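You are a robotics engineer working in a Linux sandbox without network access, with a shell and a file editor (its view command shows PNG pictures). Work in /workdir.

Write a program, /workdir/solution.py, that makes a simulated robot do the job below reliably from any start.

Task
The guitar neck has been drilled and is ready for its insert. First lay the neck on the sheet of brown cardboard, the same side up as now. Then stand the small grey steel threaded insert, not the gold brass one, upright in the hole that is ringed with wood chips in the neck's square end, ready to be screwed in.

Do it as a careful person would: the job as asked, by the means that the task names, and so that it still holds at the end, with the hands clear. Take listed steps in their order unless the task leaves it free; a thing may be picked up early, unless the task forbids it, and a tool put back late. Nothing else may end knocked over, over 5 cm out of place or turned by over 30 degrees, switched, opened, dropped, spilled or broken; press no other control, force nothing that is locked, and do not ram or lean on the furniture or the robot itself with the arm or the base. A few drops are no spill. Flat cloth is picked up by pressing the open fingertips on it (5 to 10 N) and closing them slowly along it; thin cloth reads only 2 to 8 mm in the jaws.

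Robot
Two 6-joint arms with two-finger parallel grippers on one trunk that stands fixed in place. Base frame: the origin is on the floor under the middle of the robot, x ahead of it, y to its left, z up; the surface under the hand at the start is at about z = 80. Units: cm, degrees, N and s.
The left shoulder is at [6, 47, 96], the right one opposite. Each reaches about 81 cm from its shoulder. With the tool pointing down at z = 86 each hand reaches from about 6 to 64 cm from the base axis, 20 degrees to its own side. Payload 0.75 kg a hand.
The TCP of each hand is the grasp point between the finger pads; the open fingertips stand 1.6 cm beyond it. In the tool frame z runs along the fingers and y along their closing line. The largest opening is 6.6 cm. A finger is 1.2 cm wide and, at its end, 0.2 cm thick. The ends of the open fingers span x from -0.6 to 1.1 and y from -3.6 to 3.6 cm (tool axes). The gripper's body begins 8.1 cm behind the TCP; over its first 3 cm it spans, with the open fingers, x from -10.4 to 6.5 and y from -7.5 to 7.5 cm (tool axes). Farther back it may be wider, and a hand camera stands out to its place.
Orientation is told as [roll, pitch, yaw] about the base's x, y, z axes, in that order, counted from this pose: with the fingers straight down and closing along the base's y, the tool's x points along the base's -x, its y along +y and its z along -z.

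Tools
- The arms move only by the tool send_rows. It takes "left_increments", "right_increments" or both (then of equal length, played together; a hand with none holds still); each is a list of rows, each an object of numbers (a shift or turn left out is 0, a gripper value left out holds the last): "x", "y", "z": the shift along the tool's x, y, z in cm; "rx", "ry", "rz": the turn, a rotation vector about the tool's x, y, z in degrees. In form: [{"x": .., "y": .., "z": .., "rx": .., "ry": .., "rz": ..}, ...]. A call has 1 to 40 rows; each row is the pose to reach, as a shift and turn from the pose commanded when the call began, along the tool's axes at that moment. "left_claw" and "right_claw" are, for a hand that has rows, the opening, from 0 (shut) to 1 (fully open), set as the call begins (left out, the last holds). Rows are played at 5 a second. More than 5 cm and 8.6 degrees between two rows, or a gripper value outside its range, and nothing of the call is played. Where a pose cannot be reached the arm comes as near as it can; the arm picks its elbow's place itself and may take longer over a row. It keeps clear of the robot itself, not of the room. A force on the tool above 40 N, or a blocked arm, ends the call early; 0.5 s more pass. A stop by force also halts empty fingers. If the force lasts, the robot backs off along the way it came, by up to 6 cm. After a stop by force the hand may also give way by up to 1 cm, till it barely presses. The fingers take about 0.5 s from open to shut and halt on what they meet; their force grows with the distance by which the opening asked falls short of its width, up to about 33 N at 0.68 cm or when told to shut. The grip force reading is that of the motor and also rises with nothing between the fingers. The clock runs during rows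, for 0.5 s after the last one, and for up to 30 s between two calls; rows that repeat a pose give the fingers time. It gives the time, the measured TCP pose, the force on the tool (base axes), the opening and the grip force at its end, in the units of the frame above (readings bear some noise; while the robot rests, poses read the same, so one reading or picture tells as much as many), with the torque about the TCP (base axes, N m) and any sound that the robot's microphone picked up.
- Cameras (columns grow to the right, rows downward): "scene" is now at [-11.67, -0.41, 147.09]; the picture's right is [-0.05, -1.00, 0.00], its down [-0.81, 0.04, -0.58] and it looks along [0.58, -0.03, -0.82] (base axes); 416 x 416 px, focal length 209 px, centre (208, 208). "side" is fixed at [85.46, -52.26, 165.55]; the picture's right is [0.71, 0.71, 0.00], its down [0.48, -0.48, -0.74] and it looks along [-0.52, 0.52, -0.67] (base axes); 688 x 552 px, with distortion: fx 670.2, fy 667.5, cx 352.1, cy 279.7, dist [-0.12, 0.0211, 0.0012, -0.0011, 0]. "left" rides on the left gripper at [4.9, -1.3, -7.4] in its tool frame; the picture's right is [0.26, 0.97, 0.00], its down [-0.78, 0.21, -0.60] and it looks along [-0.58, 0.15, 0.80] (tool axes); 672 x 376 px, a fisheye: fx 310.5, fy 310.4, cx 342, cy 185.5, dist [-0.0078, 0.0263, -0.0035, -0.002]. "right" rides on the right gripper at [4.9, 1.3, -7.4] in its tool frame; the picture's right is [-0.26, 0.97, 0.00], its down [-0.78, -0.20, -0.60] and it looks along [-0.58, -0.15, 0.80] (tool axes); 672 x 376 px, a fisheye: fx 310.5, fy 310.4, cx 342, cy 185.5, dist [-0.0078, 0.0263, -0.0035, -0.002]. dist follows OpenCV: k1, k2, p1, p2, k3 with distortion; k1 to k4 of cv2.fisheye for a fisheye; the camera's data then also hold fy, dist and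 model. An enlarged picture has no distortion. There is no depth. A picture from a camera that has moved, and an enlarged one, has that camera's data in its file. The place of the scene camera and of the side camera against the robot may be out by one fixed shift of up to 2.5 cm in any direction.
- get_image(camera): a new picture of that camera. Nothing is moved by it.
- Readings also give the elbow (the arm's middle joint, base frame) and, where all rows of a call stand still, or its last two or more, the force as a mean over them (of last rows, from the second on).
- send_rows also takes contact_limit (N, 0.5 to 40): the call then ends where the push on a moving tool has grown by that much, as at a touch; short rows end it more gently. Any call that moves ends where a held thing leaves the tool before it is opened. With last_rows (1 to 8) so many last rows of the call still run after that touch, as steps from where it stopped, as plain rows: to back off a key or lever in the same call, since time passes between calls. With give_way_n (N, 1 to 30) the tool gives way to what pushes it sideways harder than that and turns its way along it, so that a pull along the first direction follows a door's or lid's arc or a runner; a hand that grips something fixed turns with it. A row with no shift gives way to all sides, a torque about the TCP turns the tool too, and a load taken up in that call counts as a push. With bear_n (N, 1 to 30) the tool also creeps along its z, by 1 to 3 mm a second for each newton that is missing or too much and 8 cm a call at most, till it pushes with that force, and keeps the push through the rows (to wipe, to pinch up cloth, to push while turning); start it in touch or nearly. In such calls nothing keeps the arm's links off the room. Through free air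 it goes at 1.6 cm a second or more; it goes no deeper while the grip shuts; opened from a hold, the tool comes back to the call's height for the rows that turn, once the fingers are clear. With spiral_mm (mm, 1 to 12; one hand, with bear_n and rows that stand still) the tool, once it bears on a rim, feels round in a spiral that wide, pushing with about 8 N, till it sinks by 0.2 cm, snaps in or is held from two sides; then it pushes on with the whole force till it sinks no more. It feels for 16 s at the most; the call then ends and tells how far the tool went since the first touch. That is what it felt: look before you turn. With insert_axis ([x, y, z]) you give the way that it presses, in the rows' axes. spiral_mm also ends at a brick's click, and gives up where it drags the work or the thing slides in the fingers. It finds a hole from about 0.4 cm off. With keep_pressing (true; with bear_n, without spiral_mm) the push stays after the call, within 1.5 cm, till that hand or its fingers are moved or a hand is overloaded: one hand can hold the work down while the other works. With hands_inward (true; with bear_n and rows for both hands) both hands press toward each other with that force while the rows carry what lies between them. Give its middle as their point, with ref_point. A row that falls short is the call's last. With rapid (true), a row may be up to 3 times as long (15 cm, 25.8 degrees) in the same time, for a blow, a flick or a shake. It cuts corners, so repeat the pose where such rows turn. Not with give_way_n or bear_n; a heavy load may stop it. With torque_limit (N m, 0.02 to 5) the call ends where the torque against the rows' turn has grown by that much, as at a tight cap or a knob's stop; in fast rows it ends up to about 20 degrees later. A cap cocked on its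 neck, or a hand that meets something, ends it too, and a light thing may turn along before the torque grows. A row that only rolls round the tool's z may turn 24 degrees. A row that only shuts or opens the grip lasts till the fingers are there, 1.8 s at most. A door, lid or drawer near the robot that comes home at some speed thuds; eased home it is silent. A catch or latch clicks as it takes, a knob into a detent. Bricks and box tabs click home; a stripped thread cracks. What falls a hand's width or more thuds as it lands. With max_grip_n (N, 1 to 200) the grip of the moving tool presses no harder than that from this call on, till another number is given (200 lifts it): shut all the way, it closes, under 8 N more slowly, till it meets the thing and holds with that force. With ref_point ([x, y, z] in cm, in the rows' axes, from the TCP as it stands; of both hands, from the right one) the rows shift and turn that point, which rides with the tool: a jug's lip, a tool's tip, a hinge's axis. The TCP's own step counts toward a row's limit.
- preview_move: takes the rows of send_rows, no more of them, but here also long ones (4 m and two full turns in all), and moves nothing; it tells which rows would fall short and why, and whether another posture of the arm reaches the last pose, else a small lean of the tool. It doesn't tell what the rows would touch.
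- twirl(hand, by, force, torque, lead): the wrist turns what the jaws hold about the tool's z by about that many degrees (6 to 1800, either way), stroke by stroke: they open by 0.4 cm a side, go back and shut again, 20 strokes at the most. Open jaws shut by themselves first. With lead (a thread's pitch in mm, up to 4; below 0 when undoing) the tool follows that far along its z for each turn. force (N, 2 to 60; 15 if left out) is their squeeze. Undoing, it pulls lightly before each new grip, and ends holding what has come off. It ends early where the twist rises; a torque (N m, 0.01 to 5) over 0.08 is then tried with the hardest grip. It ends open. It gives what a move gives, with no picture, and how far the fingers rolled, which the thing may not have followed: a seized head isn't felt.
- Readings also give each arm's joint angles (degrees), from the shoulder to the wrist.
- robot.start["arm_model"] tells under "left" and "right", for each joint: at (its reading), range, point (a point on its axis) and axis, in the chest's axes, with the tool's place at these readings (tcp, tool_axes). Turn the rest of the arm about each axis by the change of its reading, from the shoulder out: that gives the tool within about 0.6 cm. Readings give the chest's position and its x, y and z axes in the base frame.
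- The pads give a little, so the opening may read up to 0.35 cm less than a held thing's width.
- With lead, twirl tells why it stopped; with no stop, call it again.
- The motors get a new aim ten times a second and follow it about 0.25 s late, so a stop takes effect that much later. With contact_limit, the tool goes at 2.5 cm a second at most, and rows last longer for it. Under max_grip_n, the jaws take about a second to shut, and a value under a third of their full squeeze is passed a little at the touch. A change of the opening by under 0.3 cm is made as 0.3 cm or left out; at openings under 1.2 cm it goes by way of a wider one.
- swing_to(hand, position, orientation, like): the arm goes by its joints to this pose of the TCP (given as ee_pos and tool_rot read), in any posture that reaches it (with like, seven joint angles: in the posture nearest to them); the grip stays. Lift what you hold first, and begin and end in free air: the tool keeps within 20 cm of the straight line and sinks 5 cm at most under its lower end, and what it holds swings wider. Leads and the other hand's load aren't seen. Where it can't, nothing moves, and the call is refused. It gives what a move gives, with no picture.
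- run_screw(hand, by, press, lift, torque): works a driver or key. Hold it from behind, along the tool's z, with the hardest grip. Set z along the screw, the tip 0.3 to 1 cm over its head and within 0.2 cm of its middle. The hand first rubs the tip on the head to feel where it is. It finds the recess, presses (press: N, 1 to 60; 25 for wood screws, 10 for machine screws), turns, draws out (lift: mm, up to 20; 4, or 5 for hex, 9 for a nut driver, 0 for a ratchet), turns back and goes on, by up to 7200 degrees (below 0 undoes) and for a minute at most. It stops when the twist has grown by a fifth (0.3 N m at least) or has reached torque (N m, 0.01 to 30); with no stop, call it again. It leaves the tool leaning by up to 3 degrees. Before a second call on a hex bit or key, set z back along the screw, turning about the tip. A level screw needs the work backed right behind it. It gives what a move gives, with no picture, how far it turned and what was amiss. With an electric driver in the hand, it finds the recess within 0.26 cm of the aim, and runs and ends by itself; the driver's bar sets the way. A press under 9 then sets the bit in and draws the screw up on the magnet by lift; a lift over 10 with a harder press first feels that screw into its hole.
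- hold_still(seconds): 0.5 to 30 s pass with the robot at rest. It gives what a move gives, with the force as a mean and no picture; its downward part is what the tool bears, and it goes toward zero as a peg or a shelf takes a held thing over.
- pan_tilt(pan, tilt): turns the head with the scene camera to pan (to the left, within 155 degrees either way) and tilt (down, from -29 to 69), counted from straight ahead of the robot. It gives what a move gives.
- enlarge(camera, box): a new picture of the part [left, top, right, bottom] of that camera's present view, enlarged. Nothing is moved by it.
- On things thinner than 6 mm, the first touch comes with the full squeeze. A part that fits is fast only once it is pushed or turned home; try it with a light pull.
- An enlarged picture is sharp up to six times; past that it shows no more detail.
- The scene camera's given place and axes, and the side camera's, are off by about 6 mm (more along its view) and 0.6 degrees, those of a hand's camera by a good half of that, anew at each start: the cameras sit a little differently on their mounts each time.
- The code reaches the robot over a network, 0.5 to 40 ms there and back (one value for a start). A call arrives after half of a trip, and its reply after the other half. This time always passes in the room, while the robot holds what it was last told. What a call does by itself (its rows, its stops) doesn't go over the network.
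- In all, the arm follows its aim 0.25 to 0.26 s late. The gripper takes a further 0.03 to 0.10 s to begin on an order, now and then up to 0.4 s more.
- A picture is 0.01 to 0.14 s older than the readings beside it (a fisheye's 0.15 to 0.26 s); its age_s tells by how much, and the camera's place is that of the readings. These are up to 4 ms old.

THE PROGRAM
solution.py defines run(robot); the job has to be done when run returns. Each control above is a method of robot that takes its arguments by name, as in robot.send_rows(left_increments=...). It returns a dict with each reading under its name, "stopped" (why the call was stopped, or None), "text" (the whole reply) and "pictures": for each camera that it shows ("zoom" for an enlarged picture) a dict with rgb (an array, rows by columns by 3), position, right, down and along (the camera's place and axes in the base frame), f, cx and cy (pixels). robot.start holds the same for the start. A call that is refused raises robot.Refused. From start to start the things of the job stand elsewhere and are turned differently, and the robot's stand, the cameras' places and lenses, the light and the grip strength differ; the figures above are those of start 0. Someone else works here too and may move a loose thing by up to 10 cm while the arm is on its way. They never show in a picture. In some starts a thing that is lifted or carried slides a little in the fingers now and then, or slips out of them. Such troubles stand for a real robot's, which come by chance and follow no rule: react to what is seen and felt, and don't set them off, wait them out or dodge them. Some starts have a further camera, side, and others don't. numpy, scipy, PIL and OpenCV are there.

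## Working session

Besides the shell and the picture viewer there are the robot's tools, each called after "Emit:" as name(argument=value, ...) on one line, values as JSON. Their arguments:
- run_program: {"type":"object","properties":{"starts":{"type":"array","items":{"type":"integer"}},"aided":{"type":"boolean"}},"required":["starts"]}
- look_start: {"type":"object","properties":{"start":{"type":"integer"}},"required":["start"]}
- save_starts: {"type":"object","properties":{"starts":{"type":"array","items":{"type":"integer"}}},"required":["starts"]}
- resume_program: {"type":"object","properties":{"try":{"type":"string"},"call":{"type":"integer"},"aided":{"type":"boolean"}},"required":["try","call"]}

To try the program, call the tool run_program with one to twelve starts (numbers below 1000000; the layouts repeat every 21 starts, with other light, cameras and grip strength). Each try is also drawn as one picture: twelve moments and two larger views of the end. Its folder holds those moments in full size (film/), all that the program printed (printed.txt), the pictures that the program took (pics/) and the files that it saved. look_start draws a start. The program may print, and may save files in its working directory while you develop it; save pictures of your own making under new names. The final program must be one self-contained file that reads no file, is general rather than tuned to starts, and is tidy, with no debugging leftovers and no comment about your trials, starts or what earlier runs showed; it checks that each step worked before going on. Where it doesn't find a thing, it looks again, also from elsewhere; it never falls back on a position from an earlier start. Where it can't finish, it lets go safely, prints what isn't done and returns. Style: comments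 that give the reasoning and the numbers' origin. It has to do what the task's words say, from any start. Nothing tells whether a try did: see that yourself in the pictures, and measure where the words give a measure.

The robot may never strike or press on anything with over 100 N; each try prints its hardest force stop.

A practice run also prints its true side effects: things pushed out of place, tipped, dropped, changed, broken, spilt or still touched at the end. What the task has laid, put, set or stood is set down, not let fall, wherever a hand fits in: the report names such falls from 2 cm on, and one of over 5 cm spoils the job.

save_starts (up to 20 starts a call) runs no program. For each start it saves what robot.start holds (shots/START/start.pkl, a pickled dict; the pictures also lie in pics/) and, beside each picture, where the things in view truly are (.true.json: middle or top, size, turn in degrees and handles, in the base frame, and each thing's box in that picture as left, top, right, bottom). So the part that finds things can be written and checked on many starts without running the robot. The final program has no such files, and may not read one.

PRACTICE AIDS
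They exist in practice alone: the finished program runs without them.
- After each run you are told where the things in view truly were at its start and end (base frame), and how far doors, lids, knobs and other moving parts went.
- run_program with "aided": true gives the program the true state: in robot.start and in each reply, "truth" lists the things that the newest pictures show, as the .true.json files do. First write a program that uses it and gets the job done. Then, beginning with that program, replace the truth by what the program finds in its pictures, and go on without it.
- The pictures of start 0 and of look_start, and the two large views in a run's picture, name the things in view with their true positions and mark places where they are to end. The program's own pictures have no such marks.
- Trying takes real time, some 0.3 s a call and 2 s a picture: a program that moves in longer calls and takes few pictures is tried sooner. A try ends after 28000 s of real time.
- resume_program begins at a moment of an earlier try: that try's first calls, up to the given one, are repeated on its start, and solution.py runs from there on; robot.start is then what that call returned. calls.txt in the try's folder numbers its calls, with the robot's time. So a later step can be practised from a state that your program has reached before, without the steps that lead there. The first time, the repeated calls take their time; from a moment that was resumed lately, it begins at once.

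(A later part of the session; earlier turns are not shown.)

Emit:
run_program(starts=[284,285,286,287,288,289,290,291,292,293,294,295])

```text
start 284: the program ran to its end; ended at 190 s after 140 calls; force stops 0; side effects: none; picture: runs/060_start284/film.png
truly, at the start (base frame, cm): guitar neck middle [24.1, -24.3, 81.3], turned -87.0 degrees; cardboard sheet middle [57.0, -4.4, 80.2], turned -93.0 degrees; steel threaded insert middle [66.4, 4.1, 81.0], turned -93.0 degrees; neck heel hole top [22.6, 2.0, 80.9], turned -87.0 degrees; plywood board middle [62.6, -60.1, 97.8], turned -90.0 degrees; grip mat middle [63.5, -61.5, 97.2], its own corners [[50.2, -41.0, 97.2], [50.2, -81.1, 97.2], [71.0, -82.4, 97.2], [80.0, -41.0, 97.2]], 100% lying open; drill press table middle [64.5, -60.6, 95.4], slid to 0.0 (shut 0.0, open 4.0); brass threaded insert middle [65.9, -5.9, 81.0], turned -93.0 degrees; drill chuck middle [65.0, -60.0, 118.1], turned to 0.0 degrees (shut 0.0, open 360.0); quill lock lever middle [63.9, -52.5, 128.0], turned to 70.0 degrees (shut 0.0, open 70.0)
truly, at the end (base frame, cm): guitar neck middle [47.9, -4.3, 81.7], turned -93.0 degrees; cardboard sheet middle [56.9, -4.5, 80.2], turned -93.0 degrees; steel threaded insert middle [49.1, 22.0, 83.7], turned -115.0 degrees; neck heel hole top [49.1, 22.0, 81.3], turned -93.0 degrees; mahogany trial block middle [35.0, 60.0, 81.4], turned -90.0 degrees; long hex key middle [48.3, 65.0, 81.0], turned -90.0 degrees; vise jaw middle [20.8, 78.0, 85.8], slid to 8.0 (shut 0.0, open 9.0); drill press switch middle [56.6, -59.3, 133.2], turned to -25.0 degrees (shut -25.0, open 25.0); plywood board middle [62.6, -60.1, 97.8], turned -90.0 degrees; drill chuck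 middle [65.0, -60.0, 118.1], turned to 0.0 degrees (shut 0.0, open 360.0); grip mat middle [63.5, -61.5, 97.2], its own corners [[50.2, -41.0, 97.2], [50.2, -81.1, 97.2], [71.0, -82.4, 97.2], [80.0, -41.0, 97.2]], 100% lying open; quill lock lever middle [63.9, -52.5, 128.0], turned to 70.0 degrees (shut 0.0, open 70.0); drill press table middle [64.5, -60.6, 95.4], slid to 0.0 (shut 0.0, open 4.0); vise handle middle [12.1, 78.0, 84.0], turned to 7200.0 degrees (shut 0.0, open 8100.0); drill quill middle [65.0, -60.0, 128.9], slid to 0.0 (shut 0.0, open 6.0)
truly, parts that move: drill press table slides from 0 (shut) to 40 (open) mm: 0 at the start, 0 to 0 on the way, 0 at the end; drill chuck turns from 0 (shut) to 360 (open) degrees: 0 at the start, 0 to 0 on the way, 0 at the end; quill lock lever turns from 0 (shut) to 70 (open) degrees: 70 at the start, 70 to 70 on the way, 70 at the end; vise jaw slides from 0 (shut) to 90 (open) mm: 80 at the start, 80 to 80 on the way, 80 at the end; drill press switch turns from -25 (shut) to 25 (open) degrees: -25 at the start, -25 to -25 on the way, -25 at the end; drill quill slides from 0 (shut) to 60 (open) mm: 0 at the start, 0 to 0 on the way, 0 at the end; vise handle turns from 0 (shut) to 8100 (open) degrees: 7200 at the start, 7200 to 7200 on the way, 7200 at the end; right bench drawer slides from 0 (shut) to 340 (open) mm: 0 at the start, 0 to 0 on the way, 0 at the end

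start 285: the program ran to its end; ended at 192 s after 132 calls; force stops 0; side effects: none; picture: runs/060_start285/film.png
truly, at the start (base frame, cm): guitar neck middle [31.5, -18.4, 81.3], turned -90.0 degrees; cardboard sheet middle [55.2, 8.4, 80.2], turned 88.0 degrees; steel threaded insert middle [45.9, -0.3, 81.0], turned 88.0 degrees; neck heel hole top [31.5, 8.0, 80.9], turned -90.0 degrees; brass threaded insert middle [46.2, 9.7, 81.0], turned 88.0 degrees; right bench drawer middle [42.2, -13.0, 67.8], slid to 0.0 (shut 0.0, open 34.0)
truly, at the end (base frame, cm): guitar neck middle [51.9, 4.1, 81.7], turned -96.0 degrees; cardboard sheet middle [55.2, 8.4, 80.2], turned 88.0 degrees; steel threaded insert middle [54.6, 30.3, 83.7], turned 104.0 degrees; neck heel hole top [54.6, 30.3, 81.3], turned -96.0 degrees; black neck bolt middle [35.0, 65.0, 83.6], turned -90.0 degrees; mahogany trial block middle [35.0, 65.0, 81.4], turned -90.0 degrees; plywood board middle [62.6, -55.1, 97.8], turned -90.0 degrees; grip mat middle [63.5, -56.5, 97.2], its own corners [[50.2, -36.0, 97.2], [50.2, -76.1, 97.2], [71.0, -77.3, 97.2], [80.0, -36.0, 97.2]], 100% lying open; drill chuck middle [65.0, -55.0, 118.1], turned to 0.0 degrees (shut 0.0, open 360.0); long hex key middle [48.3, 70.0, 81.0], turned -90.0 degrees; drill press table middle [64.5, -55.6, 95.4], slid to 0.0 (shut 0.0, open 4.0); quill lock lever middle [63.9, -47.4, 128.0], turned to 70.0 degrees (shut 0.0, open 70.0); vise jaw middle [20.8, 83.0, 85.8], slid to 8.0 (shut 0.0, open 9.0)
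truly, parts that move: right bench drawer slides from 0 (shut) to 340 (open) mm: 0 at the start, 0 to 0 on the way, 0 at the end; vise jaw slides from 0 (shut) to 90 (open) mm: 80 at the start, 80 to 80 on the way, 80 at the end; left bench drawer slides from 0 (shut) to 340 (open) mm: 0 at the start, 0 to 0 on the way, 0 at the end; drill press switch turns from -25 (shut) to 25 (open) degrees: -25 at the start, -25 to -25 on the way, -25 at the end; drill chuck turns from 0 (shut) to 360 (open) degrees: 0 at the start, 0 to 0 on the way, 0 at the end; drill press table slides from 0 (shut) to 40 (open) mm: 0 at the start, 0 to 0 on the way, 0 at the end; quill lock lever turns from 0 (shut) to 70 (open) degrees: 70 at the start, 70 to 70 on the way, 70 at the end; drill quill slides from 0 (shut) to 60 (open) mm: 0 at the start, 0 to 0 on the way, 0 at the end
Looking again: a move was cut short: stopped in row 9 (left hand): the held thing left the tool; the commanded pose is now the measured one.

start 286: the program ran to its end; ended at 302 s after 209 calls; force stops 0; side effects: none; picture: runs/060_start286/film.png
truly, at the start (base frame, cm): guitar neck middle [33.3, -24.7, 81.3], turned -93.0 degrees; cardboard sheet middle [59.5, -3.0, 80.2], turned 92.0 degrees; steel threaded insert middle [50.9, -12.4, 81.0], turned 92.0 degrees; neck heel hole top [34.5, 1.6, 80.9], turned -93.0 degrees; brass threaded insert middle [50.5, -2.4, 81.0], turned 92.0 degrees; right bench drawer middle [47.2, -18.0, 67.8], slid to 0.0 (shut 0.0, open 34.0); plywood board middle [67.6, -60.1, 97.8], turned -90.0 degrees; grip mat middle [68.5, -61.5, 97.2], its own corners [[55.2, -41.0, 97.2], [55.2, -81.1, 97.2], [76.0, -82.4, 97.2], [85.0, -41.0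, 97.2]], 100% lying open; drill press table middle [69.5, -60.7, 95.4], slid to 0.0 (shut 0.0, open 4.0); left bench drawer middle [47.2, 40.0, 67.8], slid to 0.0 (shut 0.0, open 34.0)
truly, at the end (base frame, cm): guitar neck middle [56.3, -3.4, 81.7], turned -90.0 degrees; cardboard sheet middle [59.6, -3.0, 80.2], turned 92.0 degrees; steel threaded insert middle [56.3, 23.0, 83.7], turned 128.0 degrees; neck heel hole top [56.3, 23.0, 81.3], turned -90.0 degrees; mahogany trial block middle [40.0, 60.0, 81.4], turned -90.0 degrees; long hex key middle [53.3, 65.0, 81.0], turned -90.0 degrees; drill press switch middle [61.6, -59.3, 133.2], turned to -25.0 degrees (shut -25.0, open 25.0); plywood board middle [67.6, -60.1, 97.8], turned -90.0 degrees
truly, parts that move: right bench drawer slides from 0 (shut) to 340 (open) mm: 0 at the start, 0 to 0 on the way, 0 at the end; drill press table slides from 0 (shut) to 40 (open) mm: 0 at the start, 0 to 0 on the way, 0 at the end; left bench drawer slides from 0 (shut) to 340 (open) mm: 0 at the start, 0 to 0 on the way, 0 at the end; vise jaw slides from 0 (shut) to 90 (open) mm: 80 at the start, 80 to 80 on the way, 80 at the end; drill press switch turns from -25 (shut) to 25 (open) degrees: -25 at the start, -25 to -25 on the way, -25 at the end; vise handle turns from 0 (shut) to 8100 (open) degrees: 7200 at the start, 7200 to 7200 on the way, 7200 at the end
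Looking again: a move was cut short: stopped in row 5 (left hand): the held thing left the tool; the commanded pose is now the measured one.
Looking again: a move was cut short: stopped in row 9 (right hand): the held thing left the tool; the commanded pose is now the measured one.

start 287: the program ran to its end; ended at 147 s after 105 calls; force stops 0; side effects: none; picture: runs/060_start287/film.png
truly, at the start (base frame, cm): guitar neck middle [27.5, -6.0, 81.3], turned -96.0 degrees; cardboard sheet middle [54.0, 8.0, 80.2], turned -90.0 degrees; steel threaded insert middle [63.0, 17.0, 81.0], turned -90.0 degrees; neck heel hole top [30.2, 20.2, 80.9], turned -96.0 degrees; brass threaded insert middle [63.0, 7.0, 81.0], turned -90.0 degrees; black neck bolt middle [35.0, 65.0, 83.6], turned -90.0 degrees; mahogany trial block middle [35.0, 65.0, 81.4], turned -90.0 degrees
truly, at the end (base frame, cm): guitar neck middle [45.6, 4.1, 81.7], turned -89.0 degrees; cardboard sheet middle [54.0, 8.0, 80.2], turned -90.0 degrees; steel threaded insert middle [45.3, 30.5, 83.7], turned -84.0 degrees; neck heel hole top [45.3, 30.4, 81.3], turned -89.0 degrees; mahogany trial block middle [35.0, 65.0, 81.4], turned -90.0 degrees; plywood board middle [62.6, -55.1, 97.8], turned -90.0 degrees; drill press switch middle [56.7, -54.3, 133.2], turned to -25.0 degrees (shut -25.0, open 25.0); grip mat middle [63.5, -56.5, 97.2], its own corners [[50.2, -36.0, 97.2], [50.2, -76.1, 97.2], [71.0, -77.3, 97.2], [80.0, -36.0, 97.2]], 100% lying open; long hex key middle [48.3, 70.0, 81.0], turned -90.0 degrees; drill chuck middle [65.0, -55.0, 118.1], turned to 0.0 degrees (shut 0.0, open 360.0); drill press table middle [64.5, -55.6, 95.4], slid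 to 0.0 (shut 0.0, open 4.0); quill lock lever middle [63.9, -47.4, 128.0], turned to 70.0 degrees (shut 0.0, open 70.0); vise jaw middle [20.8, 83.0, 85.8], slid to 8.0 (shut 0.0, open 9.0); drill quill middle [65.0, -55.0, 128.9], slid to 0.0 (shut 0.0, open 6.0)
truly, parts that move: vise jaw slides from 0 (shut) to 90 (open) mm: 80 at the start, 80 to 80 on the way, 80 at the end; drill press switch turns from -25 (shut) to 25 (open) degrees: -25 at the start, -25 to -25 on the way, -25 at the end; drill chuck turns from 0 (shut) to 360 (open) degrees: 0 at the start, 0 to 0 on the way, 0 at the end; drill press table slides from 0 (shut) to 40 (open) mm: 0 at the start, 0 to 0 on the way, 0 at the end; quill lock lever turns from 0 (shut) to 70 (open) degrees: 70 at the start, 70 to 70 on the way, 70 at the end; drill quill slides from 0 (shut) to 60 (open) mm: 0 at the start, 0 to 0 on the way, 0 at the end

start 288: the program ran to its end; ended at 212 s after 151 calls; force stops 0; side effects: none; picture: runs/060_start288/film.png
truly, at the start (base frame, cm): guitar neck middle [26.8, -19.5, 81.3], turned -95.0 degrees; cardboard sheet middle [54.0, 8.0, 80.2], turned -90.0 degrees; steel threaded insert middle [63.0, 17.0, 81.0], turned -90.0 degrees; neck heel hole top [29.1, 6.8, 80.9], turned -95.0 degrees; brass threaded insert middle [63.0, 7.0, 81.0], turned -90.0 degrees; right bench drawer middle [42.2, -13.0, 67.8], slid to 0.0 (shut 0.0, open 34.0); left bench drawer middle [42.2, 45.0, 67.8], slid to 0.0 (shut 0.0, open 34.0)
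truly, at the end (base frame, cm): guitar neck middle [45.0, 5.3, 81.7], turned -91.0 degrees; cardboard sheet middle [54.0, 8.0, 80.2], turned -90.0 degrees; steel threaded insert middle [45.3, 31.7, 83.7], turned -72.0 degrees; neck heel hole top [45.3, 31.6, 81.3], turned -91.0 degrees; black neck bolt middle [35.0, 65.0, 83.6], turned -90.0 degrees; mahogany trial block middle [35.0, 65.0, 81.4], turned -90.0 degrees; plywood board middle [62.6, -55.1, 97.8], turned -90.0 degrees; drill press switch middle [56.6, -54.3, 133.2], turned to -25.0 degrees (shut -25.0, open 25.0); long hex key middle [48.3, 70.0, 81.0], turned -90.0 degrees; grip mat middle [63.5, -56.5, 97.2], its own corners [[50.2, -36.0, 97.2], [50.2, -76.1, 97.2], [71.0, -77.4, 97.2], [80.0, -36.0, 97.2]], 100% lying open; drill chuck middle [65.0, -55.0, 118.1], turned to 0.0 degrees (shut 0.0, open 360.0); drill press table middle [64.5, -55.6, 95.4], slid to 0.0 (shut 0.0, open 4.0); quill lock lever middle [63.9, -47.5, 128.0], turned to 70.0 degrees (shut 0.0, open 70.0); drill quill middle [65.0, -55.0, 128.9], slid to 0.0 (shut 0.0, open 6.0)
truly, parts that move: right bench drawer slides from 0 (shut) to 340 (open) mm: 0 at the start, 0 to 0 on the way, 0 at the end; left bench drawer slides from 0 (shut) to 340 (open) mm: 0 at the start, 0 to 0 on the way, 0 at the end; vise jaw slides from 0 (shut) to 90 (open) mm: 80 at the start, 80 to 80 on the way, 80 at the end; drill press switch turns from -25 (shut) to 25 (open) degrees: -25 at the start, -25 to -25 on the way, -25 at the end; drill chuck turns from 0 (shut) to 360 (open) degrees: 0 at the start, 0 to 0 on the way, 0 at the end; drill press table slides from 0 (shut) to 40 (open) mm: 0 at the start, 0 to 0 on the way, 0 at the end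; quill lock lever turns from 0 (shut) to 70 (open) degrees: 70 at the start, 70 to 70 on the way, 70 at the end; drill quill slides from 0 (shut) to 60 (open) mm: 0 at the start, 0 to 0 on the way, 0 at the end
Looking again: a move was cut short: stopped in row 7 (right hand): the held thing left the tool; the commanded pose is now the measured one.
Looking again: the steel insert is not where it was expected.

start 289: the program ran to its end; ended at 151 s after 103 calls; force stops 0; side effects: none; picture: runs/060_start289/film.png
truly, at the start (base frame, cm): guitar neck middle [31.5, -18.4, 81.3], turned -90.0 degrees; cardboard sheet middle [57.7, 6.3, 80.2], turned 90.0 degrees; steel threaded insert middle [48.6, -2.6, 81.0], turned 90.0 degrees; neck heel hole top [31.5, 8.0, 80.9], turned -90.0 degrees; brass threaded insert middle [48.7, 7.4, 81.0], turned 90.0 degrees
truly, at the end (base frame, cm): guitar neck middle [54.2, 1.1, 81.7], turned -96.0 degrees; cardboard sheet middle [57.7, 6.3, 80.2], turned 90.0 degrees; steel threaded insert middle [57.0, 27.3, 83.7], turned 115.0 degrees; neck heel hole top [57.0, 27.3, 81.3], turned -96.0 degrees; mahogany trial block middle [35.0, 65.0, 81.4], turned -90.0 degrees; plywood board middle [62.6, -55.1, 97.8], turned -90.0 degrees; drill press switch middle [56.6, -54.3, 133.2], turned to -25.0 degrees (shut -25.0, open 25.0); grip mat middle [63.5, -56.5, 97.2], its own corners [[50.2, -36.0, 97.2], [50.2, -76.1, 97.2], [71.0, -77.4, 97.2], [80.0, -36.0, 97.2]], 100% lying open; drill chuck middle [65.0, -55.0, 118.1], turned to 0.0 degrees (shut 0.0, open 360.0); long hex key middle [48.3, 70.0, 81.0], turned -90.0 degrees; drill press table middle [64.5, -55.6, 95.4], slid to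 0.0 (shut 0.0, open 4.0); quill lock lever middle [63.9, -47.5, 128.0], turned to 70.0 degrees (shut 0.0, open 70.0); drill quill middle [65.0, -55.0, 128.9], slid to 0.0 (shut 0.0, open 6.0); vise jaw middle [20.8, 83.0, 85.8], slid to 8.0 (shut 0.0, open 9.0)
truly, parts that move: vise jaw slides from 0 (shut) to 90 (open) mm: 80 at the start, 80 to 80 on the way, 80 at the end; drill press switch turns from -25 (shut) to 25 (open) degrees: -25 at the start, -25 to -25 on the way, -25 at the end; drill chuck turns from 0 (shut) to 360 (open) degrees: 0 at the start, 0 to 0 on the way, 0 at the end; drill press table slides from 0 (shut) to 40 (open) mm: 0 at the start, 0 to 0 on the way, 0 at the end; quill lock lever turns from 0 (shut) to 70 (open) degrees: 70 at the start, 70 to 70 on the way, 70 at the end; drill quill slides from 0 (shut) to 60 (open) mm: 0 at the start, 0 to 0 on the way, 0 at the end

start 290: the program ran to its end; ended at 269 s after 188 calls; force stops 0; side effects: none; picture: runs/060_start290/film.png
truly, at the start (base frame, cm): guitar neck middle [28.1, 20.2, 81.3], turned 96.0 degrees; cardboard sheet middle [57.8, 0.4, 80.2], turned -84.0 degrees; steel threaded insert middle [65.8, 10.3, 81.0], turned -84.0 degrees; neck heel hole top [30.8, -6.0, 80.9], turned 96.0 degrees; right bench drawer middle [42.2, -18.0, 67.8], slid to 0.0 (shut 0.0, open 34.0)
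truly, at the end (base frame, cm): guitar neck middle [48.4, 4.5, 81.7], turned 102.0 degrees; cardboard sheet middle [57.8, 0.3, 80.2], turned -84.0 degrees; steel threaded insert middle [53.7, -21.4, 83.7], turned -120.0 degrees; neck heel hole top [53.7, -21.3, 81.3], turned 102.0 degrees; black neck bolt middle [35.0, 60.0, 83.6], turned -90.0 degrees; mahogany trial block middle [35.0, 60.0, 81.4], turned -90.0 degrees; long hex key middle [48.3, 65.0, 81.0], turned -90.0 degrees; vise jaw middle [20.8, 78.0, 85.8], slid to 8.0 (shut 0.0, open 9.0); plywood board middle [62.6, -60.1, 97.8], turned -90.0 degrees; drill press switch middle [56.6, -59.3, 133.2], turned to -25.0 degrees (shut -25.0, open 25.0); grip mat middle [63.5, -61.5, 97.2], its own corners [[50.2, -41.0, 97.2], [50.2, -81.1, 97.2], [71.0, -82.4, 97.2], [80.0, -41.0, 97.2]], 100% lying open; drill chuck middle [65.0, -60.0, 118.1], turned to 0.0 degrees (shut 0.0, open 360.0); quill lock lever middle [63.9, -52.5, 128.0], turned to 70.0 degrees (shut 0.0, open 70.0); drill press table middle [64.5, -60.6, 95.4], slid to 0.0 (shut 0.0, open 4.0); vise handle middle [12.1, 78.0, 84.0], turned to 7200.0 degrees (shut 0.0, open 8100.0); drill quill middle [65.0, -60.0, 128.9], slid to 0.0 (shut 0.0, open 6.0)
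truly, parts that move: right bench drawer slides from 0 (shut) to 340 (open) mm: 0 at the start, 0 to 0 on the way, 0 at the end; vise jaw slides from 0 (shut) to 90 (open) mm: 80 at the start, 80 to 80 on the way, 80 at the end; vise handle turns from 0 (shut) to 8100 (open) degrees: 7200 at the start, 7200 to 7200 on the way, 7200 at the end; drill chuck turns from 0 (shut) to 360 (open) degrees: 0 at the start, 0 to 0 on the way, 0 at the end; quill lock lever turns from 0 (shut) to 70 (open) degrees: 70 at the start, 70 to 70 on the way, 70 at the end; drill press table slides from 0 (shut) to 40 (open) mm: 0 at the start, 0 to 0 on the way, 0 at the end; drill quill slides from 0 (shut) to 60 (open) mm: 0 at the start, 0 to 0 on the way, 0 at the end; drill press switch turns from -25 (shut) to 25 (open) degrees: -25 at the start, -25 to -25 on the way, -25 at the end
Looking again: a move was cut short: stopped in row 7 (left hand): the held thing left the tool; the commanded pose is now the measured one.
Looking again: the steel insert is not where it was expected.

start 291: the program ran to its end; ended at 226 s after 163 calls; force stops 0; side effects: none; picture: runs/060_start291/film.png
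truly, at the start (base frame, cm): guitar neck middle [32.8, 24.7, 81.3], turned 83.0 degrees; cardboard sheet middle [61.4, 6.2, 80.2], turned -91.0 degrees; steel threaded insert middle [70.6, 15.0, 81.0], turned -91.0 degrees; neck heel hole top [29.7, -1.5, 80.9], turned 83.0 degrees; brass threaded insert middle [70.4, 5.0, 81.0], turned -91.0 degrees
truly, at the end (base frame, cm): guitar neck middle [52.2, 11.3, 81.7], turned 83.0 degrees; cardboard sheet middle [61.4, 6.2, 80.2], turned -91.0 degrees; steel threaded insert middle [49.0, -14.9, 83.7], turned -135.0 degrees; neck heel hole top [49.0, -14.9, 81.3], turned 83.0 degrees; black neck bolt middle [35.0, 65.0, 83.6], turned -90.0 degrees; mahogany trial block middle [35.0, 65.0, 81.4], turned -90.0 degrees; plywood board middle [62.6, -55.1, 97.8], turned -90.0 degrees; drill press switch middle [56.7, -54.3, 133.2], turned to -25.0 degrees (shut -25.0, open 25.0); grip mat middle [63.5, -56.5, 97.2], its own corners [[50.2, -36.0, 97.2], [50.2, -76.1, 97.2], [71.0, -77.3, 97.2], [80.0, -36.0, 97.2]], 100% lying open; drill chuck middle [65.0, -55.0, 118.1], turned to 0.0 degrees (shut 0.0, open 360.0); long hex key middle [48.3, 70.0, 81.0], turned -90.0 degrees; drill press table middle [64.5, -55.6, 95.4], slid to 0.0 (shut 0.0, open 4.0); quill lock lever middle [63.9, -47.4, 128.0], turned to 70.0 degrees (shut 0.0, open 70.0); drill quill middle [65.0, -55.0, 128.9], slid to 0.0 (shut 0.0, open 6.0); vise jaw middle [20.8, 83.0, 85.8], slid to 8.0 (shut 0.0, open 9.0)
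truly, parts that move: vise jaw slides from 0 (shut) to 90 (open) mm: 80 at the start, 80 to 80 on the way, 80 at the end; drill press switch turns from -25 (shut) to 25 (open) degrees: -25 at the start, -25 to -25 on the way, -25 at the end; drill chuck turns from 0 (shut) to 360 (open) degrees: 0 at the start, 0 to 0 on the way, 0 at the end; drill press table slides from 0 (shut) to 40 (open) mm: 0 at the start, 0 to 0 on the way, 0 at the end; quill lock lever turns from 0 (shut) to 70 (open) degrees: 70 at the start, 70 to 70 on the way, 70 at the end; drill quill slides from 0 (shut) to 60 (open) mm: 0 at the start, 0 to 0 on the way, 0 at the end
Looking again: the steel insert is not where it was expected.

start 292: the program ran to its end; ended at 148 s after 97 calls; force stops 0; side effects: none; picture: runs/060_start292/film.png
truly, at the start (base frame, cm): guitar neck middle [28.0, -18.7, 81.3], turned -82.0 degrees; cardboard sheet middle [58.7, 6.8, 80.2], turned 88.0 degrees; steel threaded insert middle [49.4, -1.9, 81.0], turned 88.0 degrees; neck heel hole top [24.2, 7.4, 80.9], turned -82.0 degrees; brass threaded insert middle [49.7, 8.1, 81.0], turned 88.0 degrees
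truly, at the end (base frame, cm): guitar neck middle [55.7, 4.8, 81.7], turned -96.0 degrees; cardboard sheet middle [58.7, 6.8, 80.2], turned 88.0 degrees; steel threaded insert middle [58.5, 31.0, 83.7], turned 116.0 degrees; neck heel hole top [58.5, 31.0, 81.3], turned -96.0 degrees; black neck bolt middle [35.0, 65.0, 83.6], turned -90.0 degrees; mahogany trial block middle [35.0, 65.0, 81.4], turned -90.0 degrees; plywood board middle [62.6, -55.1, 97.8], turned -90.0 degrees; drill press switch middle [56.7, -54.3, 133.2], turned to -25.0 degrees (shut -25.0, open 25.0); drill chuck middle [65.0, -55.0, 118.1], turned to 0.0 degrees (shut 0.0, open 360.0); grip mat middle [63.5, -56.5, 97.2], its own corners [[50.2, -36.0, 97.2], [50.2, -76.1, 97.2], [71.0, -77.3, 97.2], [80.0, -36.0, 97.2]], 100% lying open; long hex key middle [48.3, 70.0, 81.0], turned -90.0 degrees; drill press table middle [64.5, -55.6, 95.4], slid to 0.0 (shut 0.0, open 4.0); quill lock lever middle [63.9, -47.4, 128.0], turned to 70.0 degrees (shut 0.0, open 70.0); drill quill middle [65.0, -55.0, 128.9], slid to 0.0 (shut 0.0, open 6.0); vise jaw middle [20.8, 83.0, 85.8], slid to 8.0 (shut 0.0, open 9.0)
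truly, parts that move: vise jaw slides from 0 (shut) to 90 (open) mm: 80 at the start, 80 to 80 on the way, 80 at the end; drill press switch turns from -25 (shut) to 25 (open) degrees: -25 at the start, -25 to -25 on the way, -25 at the end; drill chuck turns from 0 (shut) to 360 (open) degrees: 0 at the start, 0 to 0 on the way, 0 at the end; drill press table slides from 0 (shut) to 40 (open) mm: 0 at the start, 0 to 0 on the way, 0 at the end; quill lock lever turns from 0 (shut) to 70 (open) degrees: 70 at the start, 70 to 70 on the way, 70 at the end; drill quill slides from 0 (shut) to 60 (open) mm: 0 at the start, 0 to 0 on the way, 0 at the end; right bench drawer slides from 0 (shut) to 340 (open) mm: 0 at the start, 0 to 0 on the way, 0 at the end

start 293: the program ran to its end; ended at 192 s after 133 calls; force stops 0; side effects: none; picture: runs/060_start293/film.png
truly, at the start (base frame, cm): guitar neck middle [31.5, -18.4, 81.3], turned -90.0 degrees; cardboard sheet middle [59.0, 3.5, 80.2], turned 91.0 degrees; steel threaded insert middle [50.2, -5.7, 81.0], turned 91.0 degrees; neck heel hole top [31.5, 8.0, 80.9], turned -90.0 degrees; brass threaded insert middle [50.0, 4.3, 81.0], turned 91.0 degrees
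truly, at the end (base frame, cm): guitar neck middle [56.1, 1.2, 81.7], turned -93.0 degrees; cardboard sheet middle [59.1, 3.6, 80.2], turned 91.0 degrees; steel threaded insert middle [57.4, 27.5, 83.7], turned 126.0 degrees; neck heel hole top [57.4, 27.5, 81.3], turned -93.0 degrees; black neck bolt middle [35.0, 65.0, 83.6], turned -90.0 degrees; mahogany trial block middle [35.0, 65.0, 81.4], turned -90.0 degrees; plywood board middle [62.6, -55.1, 97.8], turned -90.0 degrees; drill press switch middle [56.7, -54.3, 133.2], turned to -25.0 degrees (shut -25.0, open 25.0); long hex key middle [48.3, 70.0, 81.0], turned -90.0 degrees; grip mat middle [63.5, -56.5, 97.2], its own corners [[50.2, -36.0, 97.2], [50.2, -76.1, 97.2], [71.0, -77.3, 97.2], [80.0, -36.0, 97.2]], 100% lying open; drill chuck middle [65.0, -55.0, 118.1], turned to 0.0 degrees (shut 0.0, open 360.0); drill press table middle [64.5, -55.6, 95.4], slid to 0.0 (shut 0.0, open 4.0); quill lock lever middle [63.9, -47.4, 128.0], turned to 70.0 degrees (shut 0.0, open 70.0); vise jaw middle [20.8, 83.0, 85.8], slid to 8.0 (shut 0.0, open 9.0); drill quill middle [65.0, -55.0, 128.9], slid to 0.0 (shut 0.0, open 6.0)
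truly, parts that move: vise jaw slides from 0 (shut) to 90 (open) mm: 80 at the start, 80 to 80 on the way, 80 at the end; drill press switch turns from -25 (shut) to 25 (open) degrees: -25 at the start, -25 to -25 on the way, -25 at the end; drill chuck turns from 0 (shut) to 360 (open) degrees: 0 at the start, 0 to 0 on the way, 0 at the end; drill press table slides from 0 (shut) to 40 (open) mm: 0 at the start, 0 to 0 on the way, 0 at the end; quill lock lever turns from 0 (shut) to 70 (open) degrees: 70 at the start, 70 to 70 on the way, 70 at the end; drill quill slides from 0 (shut) to 60 (open) mm: 0 at the start, 0 to 0 on the way, 0 at the end

start 294: the program ran to its end; ended at 262 s after 188 calls; force stops 0; side effects: none; picture: runs/060_start294/film.png
truly, at the start (base frame, cm): guitar neck middle [26.2, -9.5, 81.3], turned -92.0 degrees; cardboard sheet middle [58.2, 0.2, 80.2], turned 88.0 degrees; steel threaded insert middle [49.0, -8.6, 81.0], turned 88.0 degrees; neck heel hole top [27.3, 16.8, 80.9], turned -92.0 degrees; brass threaded insert middle [49.2, 1.4, 81.0], turned 88.0 degrees; right bench drawer middle [42.2, -13.0, 67.8], slid to 0.0 (shut 0.0, open 34.0); left bench drawer middle [42.2, 45.0, 67.8], slid to 0.0 (shut 0.0, open 34.0)
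truly, at the end (base frame, cm): guitar neck middle [54.5, -4.1, 81.7], turned -91.0 degrees; cardboard sheet middle [58.2, 0.2, 80.2], turned 88.0 degrees; steel threaded insert middle [55.1, 22.3, 83.7], turned 103.0 degrees; neck heel hole top [55.0, 22.3, 81.3], turned -91.0 degrees; black neck bolt middle [35.0, 65.0, 83.6], turned -90.0 degrees; mahogany trial block middle [35.0, 65.0, 81.4], turned -90.0 degrees; plywood board middle [62.6, -55.1, 97.8], turned -90.0 degrees; drill press switch middle [56.6, -54.3, 133.2], turned to -25.0 degrees (shut -25.0, open 25.0); grip mat middle [63.5, -56.5, 97.2], its own corners [[50.2, -36.0, 97.2], [50.2, -76.1, 97.2], [71.0, -77.4, 97.2], [80.0, -36.0, 97.2]], 100% lying open; long hex key middle [48.3, 70.0, 81.0], turned -90.0 degrees; drill chuck middle [65.0, -55.0, 118.1], turned to 0.0 degrees (shut 0.0, open 360.0); drill press table middle [64.5, -55.6, 95.4], slid to 0.0 (shut 0.0, open 4.0); quill lock lever middle [63.9, -47.5, 128.0], turned to 70.0 degrees (shut 0.0, open 70.0); drill quill middle [65.0, -55.0, 128.9], slid to 0.0 (shut 0.0, open 6.0)
truly, parts that move: right bench drawer slides from 0 (shut) to 340 (open) mm: 0 at the start, 0 to 0 on the way, 0 at the end; left bench drawer slides from 0 (shut) to 340 (open) mm: 0 at the start, 0 to 0 on the way, 0 at the end; drill press switch turns from -25 (shut) to 25 (open) degrees: -25 at the start, -25 to -25 on the way, -25 at the end; drill chuck turns from 0 (shut) to 360 (open) degrees: 0 at the start, 0 to 0 on the way, 0 at the end; drill press table slides from 0 (shut) to 40 (open) mm: 0 at the start, 0 to 0 on the way, 0 at the end; quill lock lever turns from 0 (shut) to 70 (open) degrees: 70 at the start, 70 to 70 on the way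, 70 at the end; drill quill slides from 0 (shut) to 60 (open) mm: 0 at the start, 0 to 0 on the way, 0 at the end; vise jaw slides from 0 (shut) to 90 (open) mm: 80 at the start, 80 to 80 on the way, 80 at the end
Looking again: a move was cut short: stopped in row 8 (right hand): the held thing left the tool; the commanded pose is now the measured one.
Looking again: the steel insert is not where it was expected.

start 295: the program ran to its end; ended at 166 s after 117 calls; force stops 0; side effects: none; picture: runs/060_start295/film.png
truly, at the start (base frame, cm): guitar neck middle [36.5, -13.4, 81.3], turned -90.0 degrees; cardboard sheet middle [62.2, 8.5, 80.2], turned 91.0 degrees; steel threaded insert middle [53.4, -0.7, 81.0], turned 91.0 degrees; neck heel hole top [36.5, 13.0, 80.9], turned -90.0 degrees; brass threaded insert middle [53.2, 9.3, 81.0], turned 91.0 degrees; right bench drawer middle [47.2, -8.0, 67.8], slid to 0.0 (shut 0.0, open 34.0)
truly, at the end (base frame, cm): guitar neck middle [58.3, 3.5, 81.7], turned -93.0 degrees; cardboard sheet middle [62.2, 8.5, 80.2], turned 91.0 degrees; steel threaded insert middle [59.6, 29.8, 83.7], turned 123.0 degrees; neck heel hole top [59.5, 29.8, 81.3], turned -93.0 degrees; black neck bolt middle [40.0, 70.0, 83.6], turned -90.0 degrees; mahogany trial block middle [40.0, 70.0, 81.4], turned -90.0 degrees; plywood board middle [67.6, -50.1, 97.8], turned -90.0 degrees; grip mat middle [68.5, -51.5, 97.2], its own corners [[55.2, -31.0, 97.2], [55.2, -71.1, 97.2], [76.0, -72.4, 97.2], [85.0, -31.0, 97.2]], 100% lying open; drill chuck middle [70.0, -50.0, 118.1], turned to 0.0 degrees (shut 0.0, open 360.0); long hex key middle [53.3, 75.0, 81.0], turned -90.0 degrees; drill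 press table middle [69.5, -50.7, 95.4], slid to 0.0 (shut 0.0, open 4.0)
truly, parts that move: right bench drawer slides from 0 (shut) to 340 (open) mm: 0 at the start, 0 to 0 on the way, 0 at the end; drill chuck turns from 0 (shut) to 360 (open) degrees: 0 at the start, 0 to 0 on the way, 0 at the end; drill press table slides from 0 (shut) to 40 (open) mm: 0 at the start, 0 to 0 on the way, 0 at the end; drill press switch turns from -25 (shut) to 25 (open) degrees: -25 at the start, -25 to -25 on the way, -25 at the end; left bench drawer slides from 0 (shut) to 340 (open) mm: 0 at the start, 0 to 0 on the way, 0 at the end
Looking again: the steel insert is not where it was expected.
```

```bash
cd /workdir; cp -r src dev/src_060; for r in runs/060_*; do echo $r $(grep -c TROUBLE $r/log.txt) $(grep -c candidate $r/log.txt) $(grep -E "RESULT" $r/log.txt | cut -c1-40) $(grep -E "^plan" $r/log.txt | cut -d' ' -f2 | cut -c1-4 | tr '\n' ' ') / $(grep -E "^staged|^direct" $r/log.txt | cut -c1-11 | tr '\n' ' '); done
```

```text
runs/060_start284 0 0 RESULT [-0.04 -0.01 -0.06] 0.17837348592 1.02 / direct 93.9 staged 6.88 direct 0.03
runs/060_start285 1 0 RESULT [ 0.03 -0.01 -0.05] 0.08636263222 1.36 1.33 / direct 0.27
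runs/060_start286 2 0 RESULT [-0.06 -0. -0.09] 0.24043329807 1.89 1.54 1.69 / direct 97.0 staged 3.30 direct 0.48
runs/060_start287 0 0 RESULT [-0.03 -0.03 -0.11] 0.78067843452 1.06 / direct 0.76
runs/060_start288 3 0 RESULT [ 0.02 0.01 -0.06] 0.45927933486 1.05 1.05 / direct 0.72 direct 0.0
runs/060_start289 0 0 RESULT [ 0.03 0.02 -0.05] 0.25443214677 1.59 / direct 1.31
runs/060_start290 3 0 RESULT [ 0.08 -0.04 -0.06] 0.52015202220 2.63 2.70 / direct 244. staged 4.31 direct 252. staged 3.80 direct 0.08
runs/060_start291 2 0 RESULT [ 0.01 -0.13 -0.22] 0.62301900725 4.04 / direct 413. staged 8.25 direct 232. staged 5.81 direct 0.0
runs/060_start292 0 0 RESULT [-0.04 -0.02 -0.07] 0.23143363340 1.91 / direct 1.16
runs/060_start293 0 0 RESULT [-0.02 -0.04 -0.05] 0.15333007143 1.69 / direct 17.5 staged 2.87 direct 0.25
runs/060_start294 3 0 RESULT [ 0.02 -0.06 -0.06] 0.13744860210 1.11 1.22 / direct 39.1 staged 2.99 direct 65.9 staged 2.86 direct 0.26
runs/060_start295 2 0 RESULT [-0. -0.06 -0.06] 0.16052432044 9.91 / direct 5.20 staged 3.12 direct 0.72
```

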